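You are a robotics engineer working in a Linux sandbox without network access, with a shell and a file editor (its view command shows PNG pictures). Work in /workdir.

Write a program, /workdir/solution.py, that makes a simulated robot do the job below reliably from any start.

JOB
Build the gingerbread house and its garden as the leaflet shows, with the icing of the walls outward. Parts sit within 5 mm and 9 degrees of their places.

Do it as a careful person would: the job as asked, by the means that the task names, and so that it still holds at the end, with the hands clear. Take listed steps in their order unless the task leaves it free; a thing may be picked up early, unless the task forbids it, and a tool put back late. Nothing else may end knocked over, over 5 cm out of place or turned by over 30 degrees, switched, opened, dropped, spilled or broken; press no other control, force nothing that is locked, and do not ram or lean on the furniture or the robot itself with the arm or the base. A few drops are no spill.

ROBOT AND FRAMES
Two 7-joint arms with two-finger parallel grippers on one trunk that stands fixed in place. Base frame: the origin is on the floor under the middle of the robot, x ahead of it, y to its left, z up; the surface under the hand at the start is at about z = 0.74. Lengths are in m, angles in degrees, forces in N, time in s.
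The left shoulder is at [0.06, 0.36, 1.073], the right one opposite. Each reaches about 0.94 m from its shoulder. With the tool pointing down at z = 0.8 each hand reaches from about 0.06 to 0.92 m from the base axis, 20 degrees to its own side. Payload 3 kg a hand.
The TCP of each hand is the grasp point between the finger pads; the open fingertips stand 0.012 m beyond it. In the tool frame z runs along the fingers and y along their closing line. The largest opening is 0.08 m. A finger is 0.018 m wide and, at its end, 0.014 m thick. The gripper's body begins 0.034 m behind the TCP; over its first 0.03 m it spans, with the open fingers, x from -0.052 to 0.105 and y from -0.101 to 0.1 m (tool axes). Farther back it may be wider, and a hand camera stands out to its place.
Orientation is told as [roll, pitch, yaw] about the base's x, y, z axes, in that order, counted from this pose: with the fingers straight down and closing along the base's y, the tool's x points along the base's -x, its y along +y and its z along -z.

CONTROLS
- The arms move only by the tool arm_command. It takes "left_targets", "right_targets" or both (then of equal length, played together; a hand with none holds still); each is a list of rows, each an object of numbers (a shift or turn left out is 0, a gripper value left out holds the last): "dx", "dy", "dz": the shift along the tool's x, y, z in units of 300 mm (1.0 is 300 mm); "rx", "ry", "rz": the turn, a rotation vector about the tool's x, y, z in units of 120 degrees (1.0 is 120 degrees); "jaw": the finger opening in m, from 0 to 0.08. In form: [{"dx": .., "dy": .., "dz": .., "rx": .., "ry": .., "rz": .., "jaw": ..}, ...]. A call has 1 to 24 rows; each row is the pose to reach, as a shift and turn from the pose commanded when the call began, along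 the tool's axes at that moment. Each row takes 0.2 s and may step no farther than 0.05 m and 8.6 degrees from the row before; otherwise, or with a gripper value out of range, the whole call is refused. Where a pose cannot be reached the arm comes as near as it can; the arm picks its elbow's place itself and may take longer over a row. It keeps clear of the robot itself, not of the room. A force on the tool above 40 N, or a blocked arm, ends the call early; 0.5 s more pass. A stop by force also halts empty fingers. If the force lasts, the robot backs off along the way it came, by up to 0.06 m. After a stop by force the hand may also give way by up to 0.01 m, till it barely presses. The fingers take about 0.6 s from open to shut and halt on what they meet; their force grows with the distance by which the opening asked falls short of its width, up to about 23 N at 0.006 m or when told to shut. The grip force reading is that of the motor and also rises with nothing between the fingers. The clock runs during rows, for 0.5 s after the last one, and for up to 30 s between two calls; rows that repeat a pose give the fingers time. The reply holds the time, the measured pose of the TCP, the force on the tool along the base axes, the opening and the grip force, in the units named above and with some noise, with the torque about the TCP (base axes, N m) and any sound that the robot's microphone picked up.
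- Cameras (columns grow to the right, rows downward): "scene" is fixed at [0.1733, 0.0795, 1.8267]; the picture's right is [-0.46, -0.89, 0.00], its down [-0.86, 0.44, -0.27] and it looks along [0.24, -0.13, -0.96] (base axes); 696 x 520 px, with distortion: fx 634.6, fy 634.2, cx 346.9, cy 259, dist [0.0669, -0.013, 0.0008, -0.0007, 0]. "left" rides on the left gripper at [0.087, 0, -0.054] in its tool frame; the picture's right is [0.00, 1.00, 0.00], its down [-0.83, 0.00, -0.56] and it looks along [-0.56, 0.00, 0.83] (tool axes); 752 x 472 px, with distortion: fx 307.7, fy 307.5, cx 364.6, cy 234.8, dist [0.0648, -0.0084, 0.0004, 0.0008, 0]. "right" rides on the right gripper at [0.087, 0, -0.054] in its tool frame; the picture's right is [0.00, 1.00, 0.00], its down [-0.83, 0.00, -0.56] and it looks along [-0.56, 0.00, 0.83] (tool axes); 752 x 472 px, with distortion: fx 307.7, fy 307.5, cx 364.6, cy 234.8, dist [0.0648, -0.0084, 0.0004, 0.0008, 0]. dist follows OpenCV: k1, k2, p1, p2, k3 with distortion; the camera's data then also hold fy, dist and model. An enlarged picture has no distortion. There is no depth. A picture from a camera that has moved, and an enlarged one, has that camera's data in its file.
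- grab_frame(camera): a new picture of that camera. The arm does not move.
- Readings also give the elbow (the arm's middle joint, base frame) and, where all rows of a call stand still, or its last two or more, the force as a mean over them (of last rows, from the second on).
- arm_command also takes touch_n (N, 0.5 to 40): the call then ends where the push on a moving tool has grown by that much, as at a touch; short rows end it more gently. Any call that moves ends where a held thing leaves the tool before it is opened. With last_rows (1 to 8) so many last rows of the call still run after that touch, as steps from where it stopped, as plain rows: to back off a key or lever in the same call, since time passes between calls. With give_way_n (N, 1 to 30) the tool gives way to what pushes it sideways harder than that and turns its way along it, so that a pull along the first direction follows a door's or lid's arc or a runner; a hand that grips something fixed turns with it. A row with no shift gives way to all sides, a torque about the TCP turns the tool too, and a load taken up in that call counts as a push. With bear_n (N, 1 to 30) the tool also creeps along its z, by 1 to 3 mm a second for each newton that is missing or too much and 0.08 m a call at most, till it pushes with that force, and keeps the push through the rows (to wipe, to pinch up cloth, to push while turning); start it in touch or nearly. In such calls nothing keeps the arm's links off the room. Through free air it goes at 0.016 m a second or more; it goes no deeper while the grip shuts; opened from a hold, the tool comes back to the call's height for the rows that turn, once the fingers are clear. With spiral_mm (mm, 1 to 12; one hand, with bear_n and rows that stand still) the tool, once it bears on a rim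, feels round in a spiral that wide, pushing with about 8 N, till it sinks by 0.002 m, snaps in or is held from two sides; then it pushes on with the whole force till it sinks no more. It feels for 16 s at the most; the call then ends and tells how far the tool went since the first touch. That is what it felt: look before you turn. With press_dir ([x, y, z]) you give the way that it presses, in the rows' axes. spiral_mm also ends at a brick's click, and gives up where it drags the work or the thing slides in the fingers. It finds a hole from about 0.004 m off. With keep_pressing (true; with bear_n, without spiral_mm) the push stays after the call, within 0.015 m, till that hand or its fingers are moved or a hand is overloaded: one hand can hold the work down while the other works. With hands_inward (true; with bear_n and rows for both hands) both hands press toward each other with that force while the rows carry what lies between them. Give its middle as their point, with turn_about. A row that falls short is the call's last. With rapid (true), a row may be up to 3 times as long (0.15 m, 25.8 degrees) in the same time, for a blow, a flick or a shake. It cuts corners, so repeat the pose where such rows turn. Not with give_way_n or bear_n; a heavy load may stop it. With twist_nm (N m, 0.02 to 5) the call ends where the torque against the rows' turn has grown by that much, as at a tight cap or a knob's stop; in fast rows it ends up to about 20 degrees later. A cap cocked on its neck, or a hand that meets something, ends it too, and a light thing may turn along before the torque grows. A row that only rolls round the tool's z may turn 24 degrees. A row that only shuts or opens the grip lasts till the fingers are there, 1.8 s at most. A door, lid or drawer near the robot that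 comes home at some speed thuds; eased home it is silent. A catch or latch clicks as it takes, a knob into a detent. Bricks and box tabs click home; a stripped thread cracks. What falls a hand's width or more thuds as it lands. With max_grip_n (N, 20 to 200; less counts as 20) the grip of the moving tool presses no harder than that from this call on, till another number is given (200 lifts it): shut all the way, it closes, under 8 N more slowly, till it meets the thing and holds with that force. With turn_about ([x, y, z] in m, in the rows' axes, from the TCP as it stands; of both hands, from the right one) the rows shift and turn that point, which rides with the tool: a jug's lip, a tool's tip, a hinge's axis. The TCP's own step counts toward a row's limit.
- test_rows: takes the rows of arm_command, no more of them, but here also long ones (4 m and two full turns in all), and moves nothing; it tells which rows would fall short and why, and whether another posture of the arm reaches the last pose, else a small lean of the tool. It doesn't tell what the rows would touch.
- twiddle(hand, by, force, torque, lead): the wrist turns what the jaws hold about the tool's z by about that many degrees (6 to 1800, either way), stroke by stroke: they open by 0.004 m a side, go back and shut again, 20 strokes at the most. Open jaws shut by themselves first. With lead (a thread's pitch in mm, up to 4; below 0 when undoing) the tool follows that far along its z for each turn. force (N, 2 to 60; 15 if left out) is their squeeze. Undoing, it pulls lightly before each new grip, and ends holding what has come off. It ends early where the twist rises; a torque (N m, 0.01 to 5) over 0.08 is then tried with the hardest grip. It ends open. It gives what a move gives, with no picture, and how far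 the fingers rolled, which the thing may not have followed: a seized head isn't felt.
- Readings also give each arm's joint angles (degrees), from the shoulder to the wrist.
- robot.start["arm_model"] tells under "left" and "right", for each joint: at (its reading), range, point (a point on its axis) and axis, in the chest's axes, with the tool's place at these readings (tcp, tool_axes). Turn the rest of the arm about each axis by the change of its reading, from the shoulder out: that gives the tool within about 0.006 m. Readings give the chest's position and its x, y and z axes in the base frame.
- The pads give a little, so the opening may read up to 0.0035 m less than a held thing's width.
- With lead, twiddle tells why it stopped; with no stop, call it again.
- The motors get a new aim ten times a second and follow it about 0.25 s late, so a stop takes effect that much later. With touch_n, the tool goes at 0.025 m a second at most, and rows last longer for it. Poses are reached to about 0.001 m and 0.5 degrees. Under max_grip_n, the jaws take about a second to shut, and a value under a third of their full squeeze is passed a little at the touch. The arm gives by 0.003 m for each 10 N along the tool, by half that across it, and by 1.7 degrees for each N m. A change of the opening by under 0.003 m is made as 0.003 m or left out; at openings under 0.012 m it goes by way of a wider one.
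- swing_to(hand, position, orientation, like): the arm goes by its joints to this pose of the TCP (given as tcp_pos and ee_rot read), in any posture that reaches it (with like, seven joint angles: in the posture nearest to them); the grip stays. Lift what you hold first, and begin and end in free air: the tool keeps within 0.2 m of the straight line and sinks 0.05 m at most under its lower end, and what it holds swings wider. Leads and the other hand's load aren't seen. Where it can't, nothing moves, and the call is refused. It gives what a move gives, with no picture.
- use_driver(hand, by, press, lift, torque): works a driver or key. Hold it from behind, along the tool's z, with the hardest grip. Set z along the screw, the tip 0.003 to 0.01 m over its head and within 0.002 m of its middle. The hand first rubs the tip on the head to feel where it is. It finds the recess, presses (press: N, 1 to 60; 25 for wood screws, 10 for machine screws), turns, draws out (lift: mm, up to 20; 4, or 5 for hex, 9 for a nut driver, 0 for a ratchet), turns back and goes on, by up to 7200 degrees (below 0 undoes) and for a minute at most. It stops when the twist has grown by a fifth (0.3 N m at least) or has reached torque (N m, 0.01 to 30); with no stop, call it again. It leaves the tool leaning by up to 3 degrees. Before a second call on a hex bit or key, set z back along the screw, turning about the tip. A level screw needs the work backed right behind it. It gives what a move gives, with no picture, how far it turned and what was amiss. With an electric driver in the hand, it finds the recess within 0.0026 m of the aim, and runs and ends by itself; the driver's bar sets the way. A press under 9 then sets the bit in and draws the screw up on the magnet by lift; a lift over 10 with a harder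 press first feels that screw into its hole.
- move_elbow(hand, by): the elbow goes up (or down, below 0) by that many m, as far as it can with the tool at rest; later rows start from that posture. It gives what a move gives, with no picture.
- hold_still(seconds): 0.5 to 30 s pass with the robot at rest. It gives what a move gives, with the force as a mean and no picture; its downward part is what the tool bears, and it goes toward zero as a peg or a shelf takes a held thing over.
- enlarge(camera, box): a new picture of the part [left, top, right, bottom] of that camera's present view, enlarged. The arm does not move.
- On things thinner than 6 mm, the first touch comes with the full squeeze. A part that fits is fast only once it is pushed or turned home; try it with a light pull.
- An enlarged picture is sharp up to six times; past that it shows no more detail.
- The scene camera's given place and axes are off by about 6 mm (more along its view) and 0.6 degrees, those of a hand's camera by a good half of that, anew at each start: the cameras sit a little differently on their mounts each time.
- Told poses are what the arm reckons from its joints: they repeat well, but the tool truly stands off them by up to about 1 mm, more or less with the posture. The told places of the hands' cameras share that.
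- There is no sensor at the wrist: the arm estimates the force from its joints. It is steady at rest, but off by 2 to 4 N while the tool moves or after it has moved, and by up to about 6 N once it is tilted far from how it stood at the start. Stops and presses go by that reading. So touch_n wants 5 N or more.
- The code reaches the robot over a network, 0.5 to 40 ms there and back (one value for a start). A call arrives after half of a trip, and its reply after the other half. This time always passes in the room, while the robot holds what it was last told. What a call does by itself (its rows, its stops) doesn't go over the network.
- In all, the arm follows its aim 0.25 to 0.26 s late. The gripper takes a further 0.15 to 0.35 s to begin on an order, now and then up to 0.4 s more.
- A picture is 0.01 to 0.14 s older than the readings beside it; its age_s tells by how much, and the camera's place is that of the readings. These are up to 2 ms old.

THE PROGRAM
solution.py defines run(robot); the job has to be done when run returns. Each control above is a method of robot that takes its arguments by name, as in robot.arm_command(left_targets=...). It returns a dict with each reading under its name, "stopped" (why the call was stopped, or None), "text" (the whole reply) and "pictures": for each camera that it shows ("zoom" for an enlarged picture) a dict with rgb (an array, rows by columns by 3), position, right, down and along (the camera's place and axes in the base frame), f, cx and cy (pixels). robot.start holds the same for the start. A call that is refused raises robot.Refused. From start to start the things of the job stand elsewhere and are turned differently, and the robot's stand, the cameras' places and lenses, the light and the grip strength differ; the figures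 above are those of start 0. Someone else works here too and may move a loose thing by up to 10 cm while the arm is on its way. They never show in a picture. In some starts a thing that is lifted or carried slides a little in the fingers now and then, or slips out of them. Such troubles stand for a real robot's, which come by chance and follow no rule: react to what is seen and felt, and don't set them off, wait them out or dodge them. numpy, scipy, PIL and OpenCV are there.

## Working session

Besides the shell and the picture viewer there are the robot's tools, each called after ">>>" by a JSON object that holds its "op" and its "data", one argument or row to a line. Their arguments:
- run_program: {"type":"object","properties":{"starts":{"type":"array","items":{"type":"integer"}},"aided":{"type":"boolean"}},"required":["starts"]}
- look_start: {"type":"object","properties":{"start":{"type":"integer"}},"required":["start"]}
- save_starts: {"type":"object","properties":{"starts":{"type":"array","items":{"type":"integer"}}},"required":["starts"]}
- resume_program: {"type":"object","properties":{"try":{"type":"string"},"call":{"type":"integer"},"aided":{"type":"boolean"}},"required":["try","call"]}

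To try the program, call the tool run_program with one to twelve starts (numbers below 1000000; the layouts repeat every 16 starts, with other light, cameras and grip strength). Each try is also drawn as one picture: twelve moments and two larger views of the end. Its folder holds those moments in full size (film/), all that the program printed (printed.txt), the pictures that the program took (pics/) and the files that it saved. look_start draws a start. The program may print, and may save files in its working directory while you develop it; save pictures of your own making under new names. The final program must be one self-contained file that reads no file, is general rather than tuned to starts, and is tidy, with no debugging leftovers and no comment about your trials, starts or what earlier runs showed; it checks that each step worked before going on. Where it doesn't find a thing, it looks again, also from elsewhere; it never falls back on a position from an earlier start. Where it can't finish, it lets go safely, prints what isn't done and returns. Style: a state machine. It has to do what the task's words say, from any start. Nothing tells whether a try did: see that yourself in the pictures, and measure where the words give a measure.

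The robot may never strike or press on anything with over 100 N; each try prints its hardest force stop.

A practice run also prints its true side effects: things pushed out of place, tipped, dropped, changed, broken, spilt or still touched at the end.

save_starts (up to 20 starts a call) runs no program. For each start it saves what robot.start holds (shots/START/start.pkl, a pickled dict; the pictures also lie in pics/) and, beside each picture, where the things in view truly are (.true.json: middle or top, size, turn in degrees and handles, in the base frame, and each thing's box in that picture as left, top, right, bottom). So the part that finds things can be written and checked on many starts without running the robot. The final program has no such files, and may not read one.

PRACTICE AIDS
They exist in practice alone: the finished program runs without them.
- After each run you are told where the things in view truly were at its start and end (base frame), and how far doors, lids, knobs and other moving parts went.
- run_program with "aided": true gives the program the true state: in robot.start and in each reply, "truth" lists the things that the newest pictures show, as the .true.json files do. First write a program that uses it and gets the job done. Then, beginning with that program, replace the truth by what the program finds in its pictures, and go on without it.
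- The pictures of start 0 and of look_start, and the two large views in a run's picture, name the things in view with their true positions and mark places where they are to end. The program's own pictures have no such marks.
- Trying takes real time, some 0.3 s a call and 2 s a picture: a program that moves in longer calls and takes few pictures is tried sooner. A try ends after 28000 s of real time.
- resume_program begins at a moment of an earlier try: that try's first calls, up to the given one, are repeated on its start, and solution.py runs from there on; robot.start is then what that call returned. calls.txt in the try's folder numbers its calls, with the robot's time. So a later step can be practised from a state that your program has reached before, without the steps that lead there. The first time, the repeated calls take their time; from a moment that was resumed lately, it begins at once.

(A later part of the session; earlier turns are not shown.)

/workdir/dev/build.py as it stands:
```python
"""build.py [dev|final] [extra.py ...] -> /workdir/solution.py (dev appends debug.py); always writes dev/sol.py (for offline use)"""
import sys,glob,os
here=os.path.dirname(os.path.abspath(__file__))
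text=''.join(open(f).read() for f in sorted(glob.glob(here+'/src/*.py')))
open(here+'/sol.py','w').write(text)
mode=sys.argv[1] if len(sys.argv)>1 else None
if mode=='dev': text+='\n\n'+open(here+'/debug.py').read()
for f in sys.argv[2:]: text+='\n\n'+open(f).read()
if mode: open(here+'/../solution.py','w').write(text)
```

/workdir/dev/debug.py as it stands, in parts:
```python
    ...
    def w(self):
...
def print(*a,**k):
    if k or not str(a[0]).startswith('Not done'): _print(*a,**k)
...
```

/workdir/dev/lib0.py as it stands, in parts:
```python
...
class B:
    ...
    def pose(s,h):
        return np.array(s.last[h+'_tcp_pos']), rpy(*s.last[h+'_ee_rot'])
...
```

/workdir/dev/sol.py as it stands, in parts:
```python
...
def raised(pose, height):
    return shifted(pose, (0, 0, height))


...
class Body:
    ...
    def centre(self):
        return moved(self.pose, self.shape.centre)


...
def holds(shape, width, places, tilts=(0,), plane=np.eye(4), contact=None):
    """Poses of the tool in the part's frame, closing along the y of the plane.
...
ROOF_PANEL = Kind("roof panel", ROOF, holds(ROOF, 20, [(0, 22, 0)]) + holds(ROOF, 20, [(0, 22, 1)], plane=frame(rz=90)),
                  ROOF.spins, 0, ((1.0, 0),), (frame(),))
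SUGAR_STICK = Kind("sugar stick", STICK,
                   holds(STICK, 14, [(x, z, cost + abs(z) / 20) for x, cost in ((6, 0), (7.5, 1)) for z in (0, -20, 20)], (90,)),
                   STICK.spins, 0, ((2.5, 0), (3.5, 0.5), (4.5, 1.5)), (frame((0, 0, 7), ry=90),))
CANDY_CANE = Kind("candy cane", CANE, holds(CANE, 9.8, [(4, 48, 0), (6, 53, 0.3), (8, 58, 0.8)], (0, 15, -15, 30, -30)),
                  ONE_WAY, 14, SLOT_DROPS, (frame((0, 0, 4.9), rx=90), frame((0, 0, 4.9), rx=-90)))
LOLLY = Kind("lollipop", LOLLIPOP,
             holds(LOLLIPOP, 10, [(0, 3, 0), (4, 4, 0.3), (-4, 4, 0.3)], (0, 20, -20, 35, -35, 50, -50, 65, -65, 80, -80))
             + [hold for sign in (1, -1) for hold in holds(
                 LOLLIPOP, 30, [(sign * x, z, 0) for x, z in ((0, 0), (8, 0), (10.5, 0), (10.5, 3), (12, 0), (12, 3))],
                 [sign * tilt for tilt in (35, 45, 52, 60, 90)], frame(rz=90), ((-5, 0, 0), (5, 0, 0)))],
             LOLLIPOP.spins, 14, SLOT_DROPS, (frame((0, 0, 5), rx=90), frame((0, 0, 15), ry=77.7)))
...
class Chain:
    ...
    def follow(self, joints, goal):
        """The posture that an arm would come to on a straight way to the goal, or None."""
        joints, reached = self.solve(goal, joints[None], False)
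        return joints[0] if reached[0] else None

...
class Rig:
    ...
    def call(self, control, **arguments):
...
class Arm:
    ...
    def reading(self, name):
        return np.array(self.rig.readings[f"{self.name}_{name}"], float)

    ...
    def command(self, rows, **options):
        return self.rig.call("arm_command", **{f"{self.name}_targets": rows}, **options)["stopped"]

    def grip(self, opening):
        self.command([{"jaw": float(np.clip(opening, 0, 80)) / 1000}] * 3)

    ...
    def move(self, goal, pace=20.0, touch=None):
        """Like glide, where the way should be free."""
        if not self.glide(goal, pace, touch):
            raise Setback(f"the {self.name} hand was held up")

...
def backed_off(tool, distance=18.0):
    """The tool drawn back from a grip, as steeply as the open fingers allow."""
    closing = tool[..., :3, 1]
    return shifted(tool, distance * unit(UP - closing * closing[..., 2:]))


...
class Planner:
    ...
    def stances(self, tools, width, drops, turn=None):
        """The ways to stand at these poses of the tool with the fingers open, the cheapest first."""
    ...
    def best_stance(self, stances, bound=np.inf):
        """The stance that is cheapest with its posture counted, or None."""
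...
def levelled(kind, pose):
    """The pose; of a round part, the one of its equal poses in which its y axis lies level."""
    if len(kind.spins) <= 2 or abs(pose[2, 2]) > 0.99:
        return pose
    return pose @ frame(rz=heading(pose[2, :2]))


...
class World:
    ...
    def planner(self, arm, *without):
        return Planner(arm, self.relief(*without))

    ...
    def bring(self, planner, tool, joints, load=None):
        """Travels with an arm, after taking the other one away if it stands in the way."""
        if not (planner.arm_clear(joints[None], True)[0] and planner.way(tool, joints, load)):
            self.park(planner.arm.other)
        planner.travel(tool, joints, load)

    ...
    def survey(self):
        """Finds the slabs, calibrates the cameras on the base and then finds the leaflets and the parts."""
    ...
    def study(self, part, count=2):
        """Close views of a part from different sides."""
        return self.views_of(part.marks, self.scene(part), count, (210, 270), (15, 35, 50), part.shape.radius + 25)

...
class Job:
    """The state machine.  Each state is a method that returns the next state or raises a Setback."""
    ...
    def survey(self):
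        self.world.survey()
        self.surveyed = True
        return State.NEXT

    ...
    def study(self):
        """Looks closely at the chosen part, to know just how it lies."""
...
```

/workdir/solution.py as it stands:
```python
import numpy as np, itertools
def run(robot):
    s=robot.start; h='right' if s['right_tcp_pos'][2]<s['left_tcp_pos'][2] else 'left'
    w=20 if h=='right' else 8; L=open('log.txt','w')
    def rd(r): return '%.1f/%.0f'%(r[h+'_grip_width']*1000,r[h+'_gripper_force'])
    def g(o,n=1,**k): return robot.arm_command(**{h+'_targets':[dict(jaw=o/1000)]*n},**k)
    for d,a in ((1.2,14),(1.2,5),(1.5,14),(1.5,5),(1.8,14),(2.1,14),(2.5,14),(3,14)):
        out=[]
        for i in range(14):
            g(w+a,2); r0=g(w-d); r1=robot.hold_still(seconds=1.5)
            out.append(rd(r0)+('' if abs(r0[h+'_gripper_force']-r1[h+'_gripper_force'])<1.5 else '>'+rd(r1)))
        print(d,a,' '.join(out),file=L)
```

```bash
cd /workdir; cat runs/018*/log.txt runs/019*/log.txt
```

```text
1.2 14 16.9/29>18.7/0 18.7/0 18.7/0 18.7/0 18.7/0 18.7/0 18.7/0 18.7/0 18.7/0 18.7/0 18.7/0 18.7/0 18.7/0 18.7/0
1.2 5 18.7/0 18.7/0 18.7/0 18.7/0 18.7/0 18.7/0 18.7/0 18.7/0 18.7/0 18.7/0 18.7/0 18.7/0 18.7/0 18.7/0
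1.5 14 18.7/0 18.7/0 18.7/0 18.7/0 18.7/0 18.7/0 18.7/0 18.7/0 18.7/0 18.7/0 18.7/0 18.7/0 18.7/0 18.7/0
1.5 5 18.7/0 18.7/0 18.7/0 18.7/0 18.7/0 18.7/0 18.7/0 18.7/0 18.7/0 18.7/0 18.7/0 18.7/0 18.7/0 18.7/0
1.8 14 17.9/1 18.2/1 18.2/0 18.2/0 18.2/0 18.2/0 18.2/0 18.2/0 18.2/0 18.2/0 18.2/0 18.2/0 18.2/0 18.2/0
2.1 14 18.2/0 18.2/0 18.2/0 18.2/0 18.2/0 18.2/0 18.2/0 18.2/0 18.2/0 18.2/0 18.2/0 18.2/0 18.2/0 18.2/0
2.5 14 17.7/2 17.9/0 15.6/28 17.7/0 17.7/1 17.7/1 17.7/0 17.7/0 17.7/0 17.7/0 17.7/0 17.7/0 17.7/0 17.7/0
3 14 17.4/2 15.1/30 17.2/1 17.2/1 17.4/0 17.4/1 17.4/0 17.4/0 17.4/0 17.4/0 17.4/0 17.4/0 17.4/0 17.4/0
1.2 14 7.7/5 11.5/0>7.0/2 7.0/3 7.0/3 7.0/3 7.0/3 7.0/2 7.0/4 7.0/3 7.0/3 7.0/3 7.0/3 7.0/3 7.0/3
1.2 5 7.0/4 7.0/3 7.0/3 7.0/4 7.0/4 7.0/4 7.0/3 7.0/4 7.0/4 7.0/4 7.0/3 7.0/3 7.0/3 7.0/3
1.5 14 7.0/3 7.0/3 7.0/3 7.0/3 7.0/3 7.0/3 7.0/3 7.0/3 7.0/3 7.0/4 7.0/3 7.0/3 7.0/4 7.0/3
1.5 5 7.0/3 7.0/3 7.0/4 7.0/3 7.0/3 7.0/4 7.0/3 7.0/3 7.0/3 7.0/4 7.0/3 7.0/3 7.0/3 7.0/4
1.8 14 7.0/3 7.0/3 7.0/3 7.0/3 7.0/4 7.0/3 7.0/3 7.0/4 7.0/3 7.0/3 7.0/3 7.0/3 7.0/3 7.0/3
2.1 14 7.0/3 7.0/3 7.0/3 7.0/4 7.0/3 7.0/3 7.0/3 7.0/3 7.0/3 7.0/3 7.0/3 7.0/3 7.0/4 7.0/3
2.5 14 5.9/26 5.6/28 6.3/3 6.3/5 5.6/29 6.3/4 6.3/6 5.6/28 6.3/4 5.6/28 6.3/4 5.6/28 6.3/3 5.6/28
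3 14 6.3/3 5.9/6 5.9/6 5.9/7 5.9/7 5.9/6 5.9/6 5.9/6 5.9/6 5.9/7 5.9/6 5.9/6 5.9/6 5.9/6
```

```bash
cd /workdir; cat > dev/x.py <<'E'
def run(robot):
    j=Job(robot); _JOB[0]=j; w=j.world; w.survey(); L=open('grip.txt','w',buffering=1)
    x=round(w.base.pose[0,3]); 
    cond={439:0,565:1,470:2,420:3}[min((439,565,470,420),key=lambda v:abs(v-x))]
    R={0:[(1,20,200,1),(0,2.2,200,12)],1:[(0,20,20,1),(1,20,20,1)],2:[(0,2.0,200,12),(0,2.6,200,12)],3:[(0,1.8,200,12),(1,2.3,200,12)]}[cond]
    G={0:[(20,200,1),(2,200,8),(2.5,200,8),(3,200,8)],1:[(20,20,1),(1.5,200,8),(4,200,4),(2,200,8)],2:[(2,200,8)]*4,3:[(2.5,200,8)]*4}[cond]
    ops=[(p,*R.pop(0)) for p in w.parts if p.kind is ROOF_PANEL]+[(p,None,*G.pop(0)) for p in w.parts if 'gum' in p.kind.name]
    ops+=[(p,None,*[(30,200,1),(30,20,1),(2,200,6),(1,200,6)][cond]) for p in w.parts if p.kind in(SUGAR_STICK,LOLLY) or p.kind is CANDY_CANE]
    for p,ax,d,mx,n in ops:
        try:
            if p.pose is None: continue
            j.part=p; j.study()
            kind=p.kind if ax is None else p.kind._replace(holds=p.kind.holds[2*ax:2*ax+2])
            arm=w.arms[1]; pl=w.planner(arm,p); best=None
            for h in kind.holds:
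                st=pl.best_stance(pl.stances(levelled(kind,p.pose)@kind.spins@h.tool,h.width,((0,0),)),best[0].cost if best else np.inf)
                if st: best=st,h
            if not best: print(p.kind.name,'no stance',file=L); continue
            st,h=best; arm.grip(h.width+2*st.gap); up=raised(backed_off(st.tool),35)
            w.bring(w.planner(arm),up,arm.chain.follow(st.joints,up)); arm.move(backed_off(st.tool),5,touch=10); arm.move(st.tool,2.5,touch=8); out=[]
            for i in range(n):
                arm.command([{'jaw':max(h.width-d,0)/1000}],max_grip_n=mx); a='%.1f/%.0f'%(arm.opening,arm.reading('gripper_force'))
                w.rig.call('hold_still',seconds=3 if n==1 else 1); b='%.1f/%.0f'%(arm.opening,arm.reading('gripper_force')); out.append(a if a==b else a+'>'+b)
                arm.grip(h.width+2*st.gap)
            print(p.kind.name,p.centre.round(),'ax',ax,'w',h.width,'d',d,'max',mx,' '.join(out),file=L); arm.move(up)
        except Setback as e: print(p.kind.name,'setback',e,file=L)
E
python - <<'E'
p='/workdir/dev/x.py'; s=open(p).read(); s=s.replace("p.kind in(SUGAR_STICK,LOLLY) or p.kind is CANDY_CANE","p.kind.name in('sugar stick','lollipop','candy cane')"); open(p,'w').write(s)
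E
python dev/build.py dev dev/x.py
```

```text
(no output)
```

>>> {"op": "run_program", "data": {
  "starts": [17,18,16,21],
  "aided": true
}}

```text
start 17: the program ran to its end; ended at 452 s after 273 calls; force stops 0; side effects: none; picture: runs/020_start17/film.png
truly, at the start (base frame, m): iced house base middle [0.439, 0.036, 0.75], turned -96.0 degrees; back gable middle [0.555, 0.367, 0.798], turned -90.0 degrees; front gable middle [0.5, 0.283, 0.798], turned -90.0 degrees; side wall middle [0.445, 0.378, 0.781], turned -90.0 degrees; side wall middle [0.445, 0.272, 0.781], turned -90.0 degrees; lower tree half middle [0.39, 0.378, 0.783], turned -90.0 degrees; gingerbread fence middle [0.335, 0.378, 0.767], turned -90.0 degrees; lower tree half middle [0.39, 0.272, 0.783], turned -90.0 degrees; gingerbread fence middle [0.335, 0.272, 0.767], turned -90.0 degrees; upper tree half middle [0.555, 0.255, 0.782], turned -90.0 degrees; roof panel middle [0.52, -0.216, 0.769], turned -110.0 degrees; candy cane middle [0.371, -0.204, 0.782], turned -92.0 degrees; upper tree half middle [0.5, 0.395, 0.782], turned -90.0 degrees; roof panel middle [0.505, -0.326, 0.769], turned -92.0 degrees; candy cane middle [0.367, -0.34, 0.782], turned -91.0 degrees; sugar stick middle [0.417, -0.272, 0.765], turned -92.0 degrees
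truly, at the end (base frame, m): iced house base middle [0.439, 0.036, 0.75], turned -96.0 degrees; back gable middle [0.555, 0.367, 0.798], turned -90.0 degrees; front gable middle [0.5, 0.283, 0.798], turned -90.0 degrees; side wall middle [0.445, 0.378, 0.781], turned -90.0 degrees; side wall middle [0.445, 0.272, 0.781], turned -90.0 degrees; lower tree half middle [0.39, 0.378, 0.783], turned -90.0 degrees; gingerbread fence middle [0.335, 0.378, 0.767], turned -90.0 degrees; lower tree half middle [0.39, 0.272, 0.783], turned -90.0 degrees; gingerbread fence middle [0.335, 0.272, 0.767], turned -90.0 degrees; upper tree half middle [0.555, 0.255, 0.782], turned -90.0 degrees; roof panel middle [0.52, -0.216, 0.769], turned -110.0 degrees; candy cane middle [0.371, -0.204, 0.782], turned -92.0 degrees; upper tree half middle [0.5, 0.395, 0.782], turned -90.0 degrees; roof panel middle [0.505, -0.326, 0.769], turned -92.0 degrees; candy cane middle [0.367, -0.34, 0.782], turned -92.0 degrees; sugar stick middle [0.417, -0.272, 0.765], turned -92.0 degrees

start 18: the program ran to its end; ended at 395 s after 237 calls; force stops 0; side effects: none; picture: runs/020_start18/film.png
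truly, at the start (base frame, m): iced house base middle [0.565, -0.07, 0.75], turned -90.0 degrees; back gable middle [0.667, 0.257, 0.798], turned -92.0 degrees; front gable middle [0.609, 0.175, 0.798], turned -92.0 degrees; side wall middle [0.557, 0.271, 0.781], turned -92.0 degrees; side wall middle [0.554, 0.166, 0.781], turned -92.0 degrees; lower tree half middle [0.502, 0.273, 0.783], turned -92.0 degrees; gingerbread fence middle [0.447, 0.275, 0.767], turned -92.0 degrees; lower tree half middle [0.499, 0.167, 0.783], turned -92.0 degrees; gingerbread fence middle [0.444, 0.169, 0.767], turned -92.0 degrees; upper tree half middle [0.663, 0.145, 0.782], turned -92.0 degrees; roof panel middle [0.61, -0.32, 0.769], turned -91.0 degrees; candy cane middle [0.472, -0.303, 0.782], turned -91.0 degrees; upper tree half middle [0.612, 0.287, 0.782], turned -92.0 degrees; roof panel middle [0.608, -0.424, 0.769], turned -91.0 degrees; candy cane middle [0.469, -0.439, 0.782], turned -91.0 degrees; sugar stick middle [0.519, -0.37, 0.765], turned -91.0 degrees
truly, at the end (base frame, m): iced house base middle [0.565, -0.07, 0.75], turned -90.0 degrees; back gable middle [0.667, 0.257, 0.798], turned -92.0 degrees; front gable middle [0.609, 0.175, 0.798], turned -92.0 degrees; side wall middle [0.557, 0.271, 0.781], turned -92.0 degrees; side wall middle [0.554, 0.166, 0.781], turned -92.0 degrees; lower tree half middle [0.502, 0.273, 0.783], turned -92.0 degrees; gingerbread fence middle [0.447, 0.275, 0.767], turned -92.0 degrees; lower tree half middle [0.499, 0.167, 0.783], turned -92.0 degrees; gingerbread fence middle [0.444, 0.169, 0.767], turned -92.0 degrees; upper tree half middle [0.663, 0.145, 0.782], turned -92.0 degrees; roof panel middle [0.61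, -0.32, 0.769], turned -91.0 degrees; candy cane middle [0.472, -0.303, 0.782], turned -91.0 degrees; upper tree half middle [0.612, 0.287, 0.782], turned -92.0 degrees; roof panel middle [0.608, -0.424, 0.769], turned -91.0 degrees; candy cane middle [0.469, -0.439, 0.782], turned -91.0 degrees; sugar stick middle [0.518, -0.37, 0.765], turned -91.0 degrees

start 16: the program ran to its end; ended at 630 s after 411 calls; force stops 0; side effects: none; picture: runs/020_start16/film.png
truly, at the start (base frame, m): iced house base middle [0.47, -0.006, 0.75], turned -88.0 degrees; back gable middle [0.596, 0.32, 0.798], turned -90.0 degrees; front gable middle [0.54, 0.237, 0.798], turned -90.0 degrees; side wall middle [0.486, 0.332, 0.781], turned -90.0 degrees; side wall middle [0.485, 0.226, 0.781], turned -90.0 degrees; lower tree half middle [0.431, 0.333, 0.783], turned -90.0 degrees; gingerbread fence middle [0.376, 0.333, 0.767], turned -90.0 degrees; lower tree half middle [0.43, 0.227, 0.783], turned -90.0 degrees; gingerbread fence middle [0.375, 0.227, 0.767], turned -90.0 degrees; upper tree half middle [0.595, 0.208, 0.782], turned -90.0 degrees; roof panel middle [0.567, -0.263, 0.769], turned -90.0 degrees; candy cane middle [0.429, -0.248, 0.782], turned -90.0 degrees; upper tree half middle [0.541, 0.349, 0.782], turned -90.0 degrees; roof panel middle [0.599, -0.389, 0.769], turned 169.0 degrees; candy cane middle [0.429, -0.384, 0.782], turned -90.0 degrees; sugar stick middle [0.47, -0.175, 0.747], turned 4.0 degrees
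truly, at the end (base frame, m): iced house base middle [0.47, -0.006, 0.75], turned -88.0 degrees; back gable middle [0.596, 0.32, 0.798], turned -90.0 degrees; front gable middle [0.54, 0.237, 0.798], turned -90.0 degrees; side wall middle [0.486, 0.332, 0.781], turned -90.0 degrees; side wall middle [0.485, 0.226, 0.781], turned -90.0 degrees; lower tree half middle [0.431, 0.333, 0.783], turned -90.0 degrees; gingerbread fence middle [0.376, 0.333, 0.767], turned -90.0 degrees; lower tree half middle [0.43, 0.227, 0.783], turned -90.0 degrees; gingerbread fence middle [0.375, 0.227, 0.767], turned -90.0 degrees; upper tree half middle [0.595, 0.208, 0.782], turned -90.0 degrees; roof panel middle [0.567, -0.263, 0.769], turned -90.0 degrees; candy cane middle [0.429, -0.248, 0.782], turned -92.0 degrees; upper tree half middle [0.541, 0.349, 0.782], turned -90.0 degrees; candy cane middle [0.429, -0.384, 0.782], turned -89.0 degrees; sugar stick middle [0.47, -0.173, 0.747], turned 4.0 degrees; red gumdrop middle [0.399, -0.282, 0.768], turned -146.0 degrees

start 21: the program ran to its end; ended at 625 s after 408 calls; force stops 0; side effects: none; picture: runs/020_start21/film.png
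truly, at the start (base frame, m): iced house base middle [0.42, 0.025, 0.75], turned 178.0 degrees; back gable middle [0.552, 0.348, 0.798], turned -97.0 degrees; front gable middle [0.487, 0.272, 0.798], turned -97.0 degrees; side wall middle [0.445, 0.373, 0.781], turned -97.0 degrees; side wall middle [0.431, 0.268, 0.781], turned -97.0 degrees; lower tree half middle [0.39, 0.38, 0.783], turned -97.0 degrees; gingerbread fence middle [0.336, 0.388, 0.767], turned -97.0 degrees; lower tree half middle [0.376, 0.275, 0.783], turned -97.0 degrees; gingerbread fence middle [0.322, 0.282, 0.767], turned -97.0 degrees; upper tree half middle [0.538, 0.237, 0.782], turned -97.0 degrees; roof panel middle [0.535, -0.164, 0.769], turned -85.0 degrees; candy cane middle [0.379, -0.199, 0.782], turned -90.0 degrees; upper tree half middle [0.501, 0.383, 0.782], turned -97.0 degrees; roof panel middle [0.54, -0.317, 0.769], turned 28.0 degrees; candy cane middle [0.379, -0.335, 0.782], turned -90.0 degrees; sugar stick middle [0.316, -0.112, 0.747], turned -31.0 degrees
truly, at the end (base frame, m): iced house base middle [0.42, 0.025, 0.75], turned 178.0 degrees; back gable middle [0.552, 0.348, 0.798], turned -97.0 degrees; front gable middle [0.487, 0.272, 0.798], turned -97.0 degrees; side wall middle [0.445, 0.373, 0.781], turned -97.0 degrees; side wall middle [0.431, 0.268, 0.781], turned -97.0 degrees; lower tree half middle [0.39, 0.38, 0.783], turned -97.0 degrees; gingerbread fence middle [0.336, 0.388, 0.767], turned -97.0 degrees; lower tree half middle [0.376, 0.275, 0.783], turned -97.0 degrees; gingerbread fence middle [0.322, 0.282, 0.767], turned -97.0 degrees; upper tree half middle [0.538, 0.237, 0.782], turned -97.0 degrees; roof panel middle [0.535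, -0.164, 0.769], turned -85.0 degrees; candy cane middle [0.378, -0.199, 0.782], turned -93.0 degrees; upper tree half middle [0.501, 0.383, 0.782], turned -97.0 degrees; roof panel middle [0.539, -0.317, 0.769], turned 28.0 degrees; candy cane middle [0.379, -0.335, 0.782], turned -90.0 degrees; sugar stick middle [0.315, -0.112, 0.747], turned -31.0 degrees
```

```bash
cd /workdir; for s in 17 18 16 21; do echo == $s; cat runs/020_start$s/grip.txt; done
```

```text
== 17
roof panel [ 505. -326.  770.] ax 1 w 20 d 20 max 200 17.0/24>16.6/24
roof panel [ 520. -216.  770.] ax 0 w 20 d 2.2 max 200 19.2/5>19.2/4 18.9/6>18.9/5 19.2/3 19.2/6>18.9/5 19.2/4>19.2/3 18.9/5 19.2/3 18.9/6 19.2/4 18.9/6>18.9/5 19.2/3>19.2/4 19.2/6>18.9/6
red gumdrop no stance
red gumdrop [ 348. -128.  749.] ax None w 17.5 d 2 max 200 16.6/6 17.0/3 16.6/6 17.0/3 16.6/6 17.0/4>17.0/3 16.6/9>16.6/5 16.6/5>16.6/6
green gumdrop setback no free way for the right arm
green gumdrop [ 314. -344.  768.] ax None w 17.5 d 3 max 200 16.3/5 16.3/4 16.3/5 16.3/5 16.3/5 16.3/5 16.3/5>16.3/4 16.3/4>16.3/5
candy cane [ 370. -204.  783.] ax None w 9.8 d 30 max 200 9.2/24
candy cane [ 367. -341.  782.] ax None w 9.8 d 30 max 200 8.9/24
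sugar stick no stance
lollipop [ 369. -271.  780.] ax None w 30 d 30 max 200 25.5/23
== 18
roof panel [ 608. -424.  769.] ax 0 w 20 d 20 max 20 17.9/18>17.9/19
roof panel [ 611. -320.  769.] ax 1 w 20 d 20 max 20 17.7/18>17.7/19
red gumdrop [ 592. -249.  750.] ax None w 17.5 d 20 max 20 15.3/17
red gumdrop [ 424. -265.  767.] ax None w 17.5 d 1.5 max 200 13.8/25>13.5/24 15.6/0 15.6/0 15.6/0 15.6/0 15.6/0 15.6/0 15.6/0
green gumdrop [ 682. -543.  748.] ax None w 17.5 d 4 max 200 16.1/10>16.1/9 16.1/10 16.1/10>16.1/11 16.1/10
green gumdrop no stance
candy cane [ 472. -303.  782.] ax None w 9.8 d 30 max 20 9.1/21
candy cane [ 469. -438.  781.] ax None w 9.8 d 30 max 20 9.1/23
sugar stick [ 518. -370.  764.] ax None w 14 d 30 max 20 13.3/20
lollipop [ 400. -198.  745.] ax None w 30 d 30 max 20 26.3/18>26.3/17
== 16
roof panel [ 599. -389.  770.] ax 0 w 20 d 2.0 max 200 19.2/4 19.2/4 19.2/3>18.9/5 19.2/4 19.2/4 18.9/5>18.9/6 19.2/5>19.2/4 19.2/4 18.9/6>18.9/5 19.2/5>19.2/4 19.2/4 18.9/5>18.9/6
roof panel [ 568. -263.  770.] ax 0 w 20 d 2.6 max 200 18.9/7>18.9/6 18.9/8>18.5/7 18.5/8 19.2/5>18.9/5 18.9/6 18.5/7 19.2/5>18.5/8 19.2/5>18.9/4 18.9/6 18.9/8>18.5/7 19.2/5>18.5/8 19.2/4>18.9/5
red gumdrop [ 399. -282.  769.] ax None w 17.5 d 2 max 200 16.4/5 16.4/3>16.4/4 16.4/4>16.4/3 16.4/3>16.4/4 16.4/4>16.4/3 16.4/3 16.4/3 16.4/3
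red gumdrop [ 386. -187.  750.] ax None w 17.5 d 2 max 200 16.4/4>16.4/3 16.4/3 16.4/3 16.4/3>16.4/4 16.4/3>16.4/4 16.4/3 16.4/3 16.4/3>16.4/4
green gumdrop [ 475. -403.  769.] ax None w 17.5 d 2 max 200 16.4/3>16.4/4 16.4/3>16.4/4 16.4/3>16.4/4 16.4/3>16.4/4 16.4/3 16.4/4 16.4/3 16.4/4
green gumdrop [ 360. -294.  769.] ax None w 17.5 d 2 max 200 16.4/3 16.4/3 16.4/3 16.4/3 16.4/4 16.4/4 16.4/4>16.4/3 16.4/3>16.4/4
candy cane [ 429. -248.  783.] ax None w 9.8 d 2 max 200 9.5/9>9.5/8 9.5/8 9.5/8 9.5/8>9.5/7 9.5/8 9.5/8
candy cane [ 429. -384.  783.] ax None w 9.8 d 2 max 200 9.5/8 9.5/9>9.5/8 9.5/8 9.5/8 9.5/8 9.5/8
sugar stick no stance
lollipop [ 429. -315.  781.] ax None w 30 d 2 max 200 25.9/25>25.9/24 28.3/1>28.3/2 27.6/6>27.6/5 27.6/6 27.6/6 28.3/3>28.3/2
== 21
roof panel [ 535. -164.  770.] ax 0 w 20 d 1.8 max 200 17.8/0>17.1/25 19.1/2>18.9/2 18.9/3>18.7/2 18.9/3>18.7/2 18.9/3>18.7/3 18.9/3>18.7/3 18.9/2>18.7/2 18.9/2>18.7/3 18.9/3>18.7/3 18.9/3>18.7/2 18.9/3>18.7/2 18.9/2>18.7/2
roof panel [ 539. -317.  770.] ax 1 w 20 d 2.3 max 200 19.3/4>18.7/6 19.1/6>18.9/6 18.9/5 19.1/6>18.9/6 19.1/6>19.1/5 19.1/6>18.9/5 19.1/5>19.1/6 19.1/6>18.9/6 19.1/6>18.9/6 18.9/6>18.9/5 18.9/6>18.9/5 19.1/5
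red gumdrop [ 446. -100.  751.] ax None w 17.5 d 2.5 max 200 16.5/4 16.2/6 16.3/5>16.3/6 16.3/6>16.2/6 16.2/7 16.3/5 16.2/6 16.3/6>16.2/6
red gumdrop [ 416. -170.  769.] ax None w 17.5 d 2.5 max 200 16.1/6 16.5/4>16.5/3 16.2/5 16.2/6>16.1/6 16.1/6 15.9/9>16.2/5 16.2/6 16.2/5>16.2/6
green gumdrop [ 377. -241.  769.] ax None w 17.5 d 2.5 max 200 16.2/6>16.2/5 16.2/6 16.2/6 16.2/6 16.2/5 16.2/6 16.2/6 16.2/6
green gumdrop [ 349. -348.  769.] ax None w 17.5 d 2.5 max 200 16.1/6 16.3/3 16.1/6 16.5/3>16.5/4 16.2/6>16.1/6 16.5/3>16.5/4 16.2/6>16.1/5 16.1/6
candy cane [ 379. -199.  783.] ax None w 9.8 d 1 max 200 9.7/4 9.5/14 9.5/15 9.5/15>9.5/16 9.5/15 9.5/15
candy cane [ 378. -335.  783.] ax None w 9.8 d 1 max 200 9.5/15 9.7/3 9.5/14 9.5/14>9.5/15 9.5/15 9.7/2
sugar stick [ 315. -112.  747.] ax None w 14 d 1 max 200 13.7/3>13.7/2 13.7/3>13.7/2 13.7/3>13.7/2 13.8/3>13.8/2 13.7/3>13.7/2 13.7/2
lollipop no stance
```

```bash
cd /workdir; wc -l dev/src/*.py dev/*.py; ls runs
```

```text
    92 dev/src/10_geometry.py
   187 dev/src/20_shapes.py
   288 dev/src/30_vision.py
    83 dev/src/35_search.py
   124 dev/src/40_parts.py
   188 dev/src/50_arm.py
   262 dev/src/60_plan.py
   183 dev/src/65_world.py
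   292 dev/src/70_job.py
    37 dev/ba0.py
    62 dev/ba1.py
     9 dev/build.py
    75 dev/debug.py
    15 dev/ex1.py
    31 dev/ex2.py
    20 dev/k1.py
    17 dev/k2.py
    41 dev/lib0.py
    15 dev/m1.py
     8 dev/m2.py
    33 dev/m3.py
    12 dev/mont.py
    34 dev/off.py
    24 dev/show.py
  1699 dev/sol.py
    25 dev/sum.py
    14 dev/t1.py
    34 dev/t2.py
    24 dev/t3.py
    21 dev/t4.py
    40 dev/u.py
    26 dev/x.py
  4015 total
002_start7
003_start4
004_start4
005_start4
006_start0
006_start1
006_start2
006_start3
006_start4
006_start5
006_start6
006_start9
007_start4
008_start4
009_start21
009_start22
009_start23
009_start24
009_start26
009_start27
009_start28
009_start30
010_start17
011_start16
011_start17
011_start18
011_start21
012_start18
013_start16
014_start18
015_start16
016_start18
017_start18
018_start18
019_start16
020_start16
020_start17
020_start18
020_start21
```

```bash
cd /workdir; cat dev/src/00*.py dev/src/10_geometry.py dev/src/20_shapes.py
```

```text
"""Builds the gingerbread house and its garden.

The job is a state machine (class Job): survey the table, then for each part of the leaflet
find it, plan a grip, pick it, carry it, seat it and verify it.  Things are found by fitting
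their shapes to the pictures of the hand cameras, which are calibrated on the holes of the base.

Lengths are in mm and angles in degrees; a pose is a 4x4 matrix in the robot's base frame.
"""
import itertools
from collections import namedtuple
from enum import Enum
from functools import cached_property

import cv2
import numpy as np
from scipy import ndimage
from scipy.optimize import least_squares
from scipy.spatial import ConvexHull
from scipy.spatial.transform import Rotation


# ------------------------------------------------------------------------------------- geometry

def frame(place=(0, 0, 0), rx=0.0, ry=0.0, rz=0.0):
    """The pose at a place, turned about x, y and z in that order."""
    pose = np.eye(4)
    pose[:3, :3] = Rotation.from_euler("xyz", [rx, ry, rz], degrees=True).as_matrix()
    pose[:3, 3] = place
    return pose


def twist(vector):
    """The pose (or poses) of a shift and a rotation vector."""
    vector = np.asarray(vector, float)
    pose = np.zeros(vector.shape[:-1] + (4, 4))
    pose[..., :3, :3] = Rotation.from_rotvec(vector[..., 3:], degrees=True).as_matrix()
    pose[..., :3, 3] = vector[..., :3]
    pose[..., 3, 3] = 1
    return pose


def offset(origin, pose):
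    """The shift and the rotation vector that lead from origin to pose, in the axes of origin."""
    step = inverse(origin) @ pose
    return np.r_[step[:3, 3], Rotation.from_matrix(step[:3, :3]).as_rotvec(degrees=True)]


def inverse(pose):
    return np.linalg.inv(pose)


def moved(pose, points):
    """The points, given in the frame of a pose (or of several), in the frame outside it."""
    points = np.asarray(points, float)
    if pose.ndim == 2:
        return points @ pose[:3, :3].T + pose[:3, 3]
    return points @ pose[:, :3, :3].transpose(0, 2, 1) + pose[:, None, :3, 3]


def shifted(pose, shift):
    pose = pose.copy()
    pose[..., :3, 3] += shift
    return pose


def raised(pose, height):
    return shifted(pose, (0, 0, height))


def norm(vectors):
    return np.linalg.norm(vectors, axis=-1)


def unit(vectors):
    return vectors / (norm(vectors)[..., None] + 1e-12)


def angle(a, b):
    return np.degrees(np.arccos(np.clip((unit(np.asarray(a, float)) * unit(np.asarray(b, float))).sum(-1), -1, 1)))


def heading(vector):
    return np.degrees(np.arctan2(vector[1], vector[0]))


def ramp(value, zero, one):
    return np.clip((value - zero) / (one - zero), 0, 1)


UP = np.array([0.0, 0.0, 1.0])
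DOWN = frame(ry=180)
HALF_TURN = frame(rz=180)


# --------------------------------------------------------------------------------------- shapes

GINGER, WOOD, RED, GREEN, YELLOW, WHITE, DARK = (1 << bit for bit in range(7))
STRIPED = RED | WHITE

Rim = namedtuple("Rim", "point tangent outward faces colour")


class Shape:
    """A solid made of convex pieces, each a cloud of corners with a colour, and of dark holes in its top.

    It looks the same after each of spins equal turns about its z.
    """

    def __init__(self, pieces, holes=(), spins=1, spacing=2.5, rim_above=-np.inf):
        self.pieces = [np.asarray(corners, float) for corners, _ in pieces]
        self.colours = np.array([colour for _, colour in pieces])
        self.corners = np.vstack(self.pieces)
        self.centre = (self.corners.min(0) + self.corners.max(0)) / 2
        self.radius = norm(self.corners - self.centre).max()
        self.holes = holes
        self.spins = np.array([frame(rz=360 * k / spins) for k in range(spins)])
        self.hulls = [ConvexHull(corners) for corners in self.pieces]
        self.planes = [np.unique(hull.equations.round(5), axis=0) for hull in self.hulls]
        samples = [sample for hull, colour in zip(self.hulls, self.colours)
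                   for sample in self._edges(hull, colour, spacing) if sample[0][2] > rim_above]
        samples += [sample for hole in holes for sample in self._hole(hole)]
        self.rim = Rim(*(np.array(column) for column in zip(*samples)))
        self.core, self.core_colour = self._core()

    @staticmethod
    def _edges(hull, colour, spacing):
        for face, (corners, neighbours) in enumerate(zip(hull.simplices, hull.neighbors)):
            for opposite, other in enumerate(neighbours):
                normals = hull.equations[[face, other], :3]
                if other > face and normals[0] @ normals[1] < 0.9999:
                    a, b = hull.points[np.delete(corners, opposite)]
                    for point in along(a, b, spacing):
                        yield point, unit(b - a), normals.sum(0), normals, colour

    @staticmethod
    def _hole(outline):
        for a, b in zip(outline, np.roll(outline, -1, 0)):
            outward = np.cross(unit(b - a), UP)
            for point in along(a, b, 3.0):
                yield point, unit(b - a), outward, (UP - 1.5 * outward, -UP), DARK

    def _core(self):
        """Points spread through the solid, with their colours."""
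        random = np.random.default_rng(0)
        share = np.array([hull.area for hull in self.hulls])
        points, colours = [], []
        for corners, planes, colour, count in zip(self.pieces, self.planes, self.colours, 80 * share / share.sum()):
            cloud = random.uniform(corners.min(0), corners.max(0), (2000, 3))
            cloud = cloud[(cloud @ planes[:, :3].T + planes[:, 3]).max(1) < -1.0]
            gap = norm(cloud - cloud.mean(0))
            for _ in range(max(int(count), 6)):
                points.append(cloud[np.argmax(gap)])
                colours.append(colour)
                gap = np.minimum(gap, norm(cloud - points[-1]))
        return np.array(points), np.array(colours)

    @cached_property
    def skin(self):
        """The corners, and points along the edges and over the faces."""
        faces = [along(start, end, 5.0) for hull in self.hulls for a, b, c in hull.points[hull.simplices]
                 for start, end in zip(np.linspace(a, b, 24), np.linspace(a, c, 24))]
        return np.vstack([thinned(self.corners, 2.0), thinned(self.rim.point, 3.5), thinned(np.vstack(faces), 8.0)])


class Body:
    """A shape at a pose."""

    def __init__(self, shape, pose=None):
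        self.shape, self.pose = shape, pose

    @property
    def centre(self):
        return moved(self.pose, self.shape.centre)


def difference(shape, pose, other):
    """How far the shape's middle is shifted between two poses, and the least angle by which it is turned."""
    shift = norm(moved(pose, shape.centre) - moved(other, shape.centre))
    if len(shape.spins) > 2:
        turn = angle(pose[:3, 2], other[:3, 2])
        return shift, min(turn, 180 - turn) if shape is STICK else turn
    return shift, min(norm(offset(pose @ spin, other)[3:]) for spin in shape.spins)


def along(a, b, spacing):
    count = max(1, int(round(norm(b - a) / spacing)))
    return a + (np.arange(count)[:, None] + 0.5) / count * (b - a)


def thinned(points, spacing):
    return points[np.unique(np.round(points / spacing), axis=0, return_index=True)[1]]


def box(xs, ys, zs):
    return np.array(list(itertools.product(xs, ys, zs)), float)


def turned(profile, sides=20):
    """The corners of a solid of revolution about z, from (radius, height) pairs."""
    turns = np.arange(sides) * 2 * np.pi / sides
    return np.array([(r * np.cos(a), r * np.sin(a), z) for r, z in profile for a in turns])


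def rod(a, b, radius):
    axis = unit(np.subtract(b, a))
    side = unit(np.cross(axis, (0.0, 1.0, 0.0)))
    ring = turned([(radius, 0)], 12) @ np.array([side, np.cross(axis, side), axis])
    return np.vstack([ring + a, ring + b])


def slab(half_x, half_y, radius, bottom, top=0.0):
    ring = turned([(radius, bottom), (radius, top)], 16) @ frame(rz=11.25)[:3, :3]
    return ring + np.sign(ring) * (half_x - radius, half_y - radius, 0)


def biscuit(middles, sides=(), tab=None):
    """A plate in the xz plane, from the right halves of its middle pieces and from its pieces on the right."""
    if tab:
        middles = middles + [[(tab, 0), (tab, -10), (tab - 1, -12), (tab - 3, -13)]]
    outlines = [[(sign * x, z) for x, z in half for sign in (1, -1)] for half in middles]
    outlines += [[(sign * x, z) for x, z in side] for side in sides for sign in (1, -1)]
    return Shape([([(x, y, z) for x, z in outline for y in (-4, 4)], GINGER) for outline in outlines], spins=2)


def slot(x, y, half_x, half_y):
    return np.array([(x + i * half_x, y + j * half_y, -1.3) for i, j in ((1, 1), (-1, 1), (-1, -1), (1, -1))])


def bore(x, y, radius):
    return turned([(radius, -1.3)], 16 if radius > 4 else 10) + (x, y, 0)


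def cane():
    bend = [(12 - 12 * np.cos(a), 0, 46 + 12 * np.sin(a)) for a in np.linspace(0, np.pi, 7)]
    spine = np.array([(0, 0, -14)] + bend + [(24, 0, 39.5)], float)
    return Shape([(rod(a - unit(b - a) * (a[2] > 0), b, 4.9), STRIPED) for a, b in zip(spine, spine[1:])])


GABLE = biscuit([[(46, 0), (46, 63.3), (2.2, 94)]],
                [[(46, 38), (58.5, 45.5), (56, 56.3), (46, 63.3)],
                 [(58.5, 45.5), (66.5, 57.5), (61, 61.5), (56, 56.3)]], tab=30)
WALL = biscuit([[(41, 0), (41, 60)]], tab=24)
FENCE = biscuit([[(38, 0), (38, 24)]], [[(x - 9.5, 24), (x + 9.5, 24), (x, 32)] for x in (9.5, 28.5)], tab=22)
LOWER_TREE = biscuit([[(31, 0), (31, 2), (17, 22)], [(25.5, 22), (20, 31)]],
                     [[(4.6, 31), (20, 31), (12, 44), (4.6, 44)], [(4.6, 44), (19.5, 44), (7.3, 64), (4.6, 64)]], tab=14)
UPPER_TREE = biscuit([[(20, 31), (12, 44)], [(19.5, 44), (0.3, 76)]],
                     [[(4.6, 0), (31, 0), (31, 2), (17, 22), (4.6, 22)], [(4.6, 22), (25.5, 22), (20, 31), (4.6, 31)]])
ROOF = Shape([(turned([(10, 7), (10, 19.5), (8, 22)]), RED), (box((-33, 33), (-62, 62), (0, 7)), GINGER)],
             spins=2)
STICK = Shape([(turned([(7, -60), (7, 60)]), STRIPED)], spins=24)
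CANE = cane()
LOLLIPOP = Shape([(moved(frame(rx=90), turned([(13, -5), (15, -3), (15, 3), (13, 5)], 28)), YELLOW),
                  (turned([(2.3, -60), (2.3, -14)], 10), WHITE)], spins=2)
GUMDROP_PROFILE = [(8.5, 0), (9, 1), (8.6, 14), (7.8, 17.5), (6.2, 20)]
RED_GUMDROP = Shape([(turned(GUMDROP_PROFILE), RED)], spins=24)
GREEN_GUMDROP = Shape([(turned(GUMDROP_PROFILE), GREEN)], spins=24)

BASE_HOLES = ([slot(0, y, 30.5, 4.25) for y in (-16, 76)] + [bore(-116, -38, 2.8)]
              + [hole for side in (-1, 1) for hole in (
                  slot(42 * side, 30, 4.25, 24.5), slot(108 * side, 44, 14.5, 4.25), slot(98 * side, -90, 22.5, 4.25),
                  bore(21 * side, -52, 9.7), bore(21 * side, -90, 9.7), bore(62 * side, -52, 5.1))])
BASE_HEIGHT, TRAY_HEIGHT = 20.0, 18.0
BASE = Shape([(slab(146.8, 106.8, 15, -BASE_HEIGHT), WHITE), (slab(150, 110, 15, -BASE_HEIGHT, -15), WHITE)],
             BASE_HOLES, spacing=8, rim_above=-0.1)
RACK = Shape([(slab(110, 145, 8, -TRAY_HEIGHT), WOOD)], spacing=6)
BOARD = Shape([(slab(110, 145, 8, -TRAY_HEIGHT), WOOD)]
              + [(box((x - 4, x + 4), (y - 2.5, y + 2.5), (0, 8)), 0) for x in (-45, 45) for y in (-27.5, -8.5)],
              spacing=6)
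LEAFLET = Shape([([(x, y, z) for x in (-230, 230) for y, z in ((0, 0), (120, 275), (150, 275), (260, 0))], WHITE)],
                spacing=50)
NEIGHBOURS = Shape([(box((-700, -160), (-250, 400), (-TRAY_HEIGHT, 60)), 0)], spacing=200)

FINGER = Shape([(box((-9, 9), (0, 14.5), (-7, 12)), DARK),
                (np.vstack([box((-9, 9), (2, 15), (-7,)), box((-10.5, 10.5), (2, 26), (-25, -34))]), WHITE)])
PALM = Shape([(np.vstack([box((-19, 19), (-101, 101), (-34,)), box((-31, 31), (-101, 101), (-100, -110))]), WHITE),
              (box((-52, -20), (-16, 16), (-46, -82)), DARK),
              ([(x, y, -h) for x, h in ((76, 62), (97, 49), (111, 69), (91, 83)) for y in (-14, 14)], DARK),
              ([(x, y, -h) for x, h in ((25, 88), (25, 102), (80, 66), (90, 80)) for y in (-10, 10)], DARK),
              (turned([(46, -105), (46, -160)], 12), WHITE)], spacing=4)cat: 'dev/src/00*.py': No such file or directory
```

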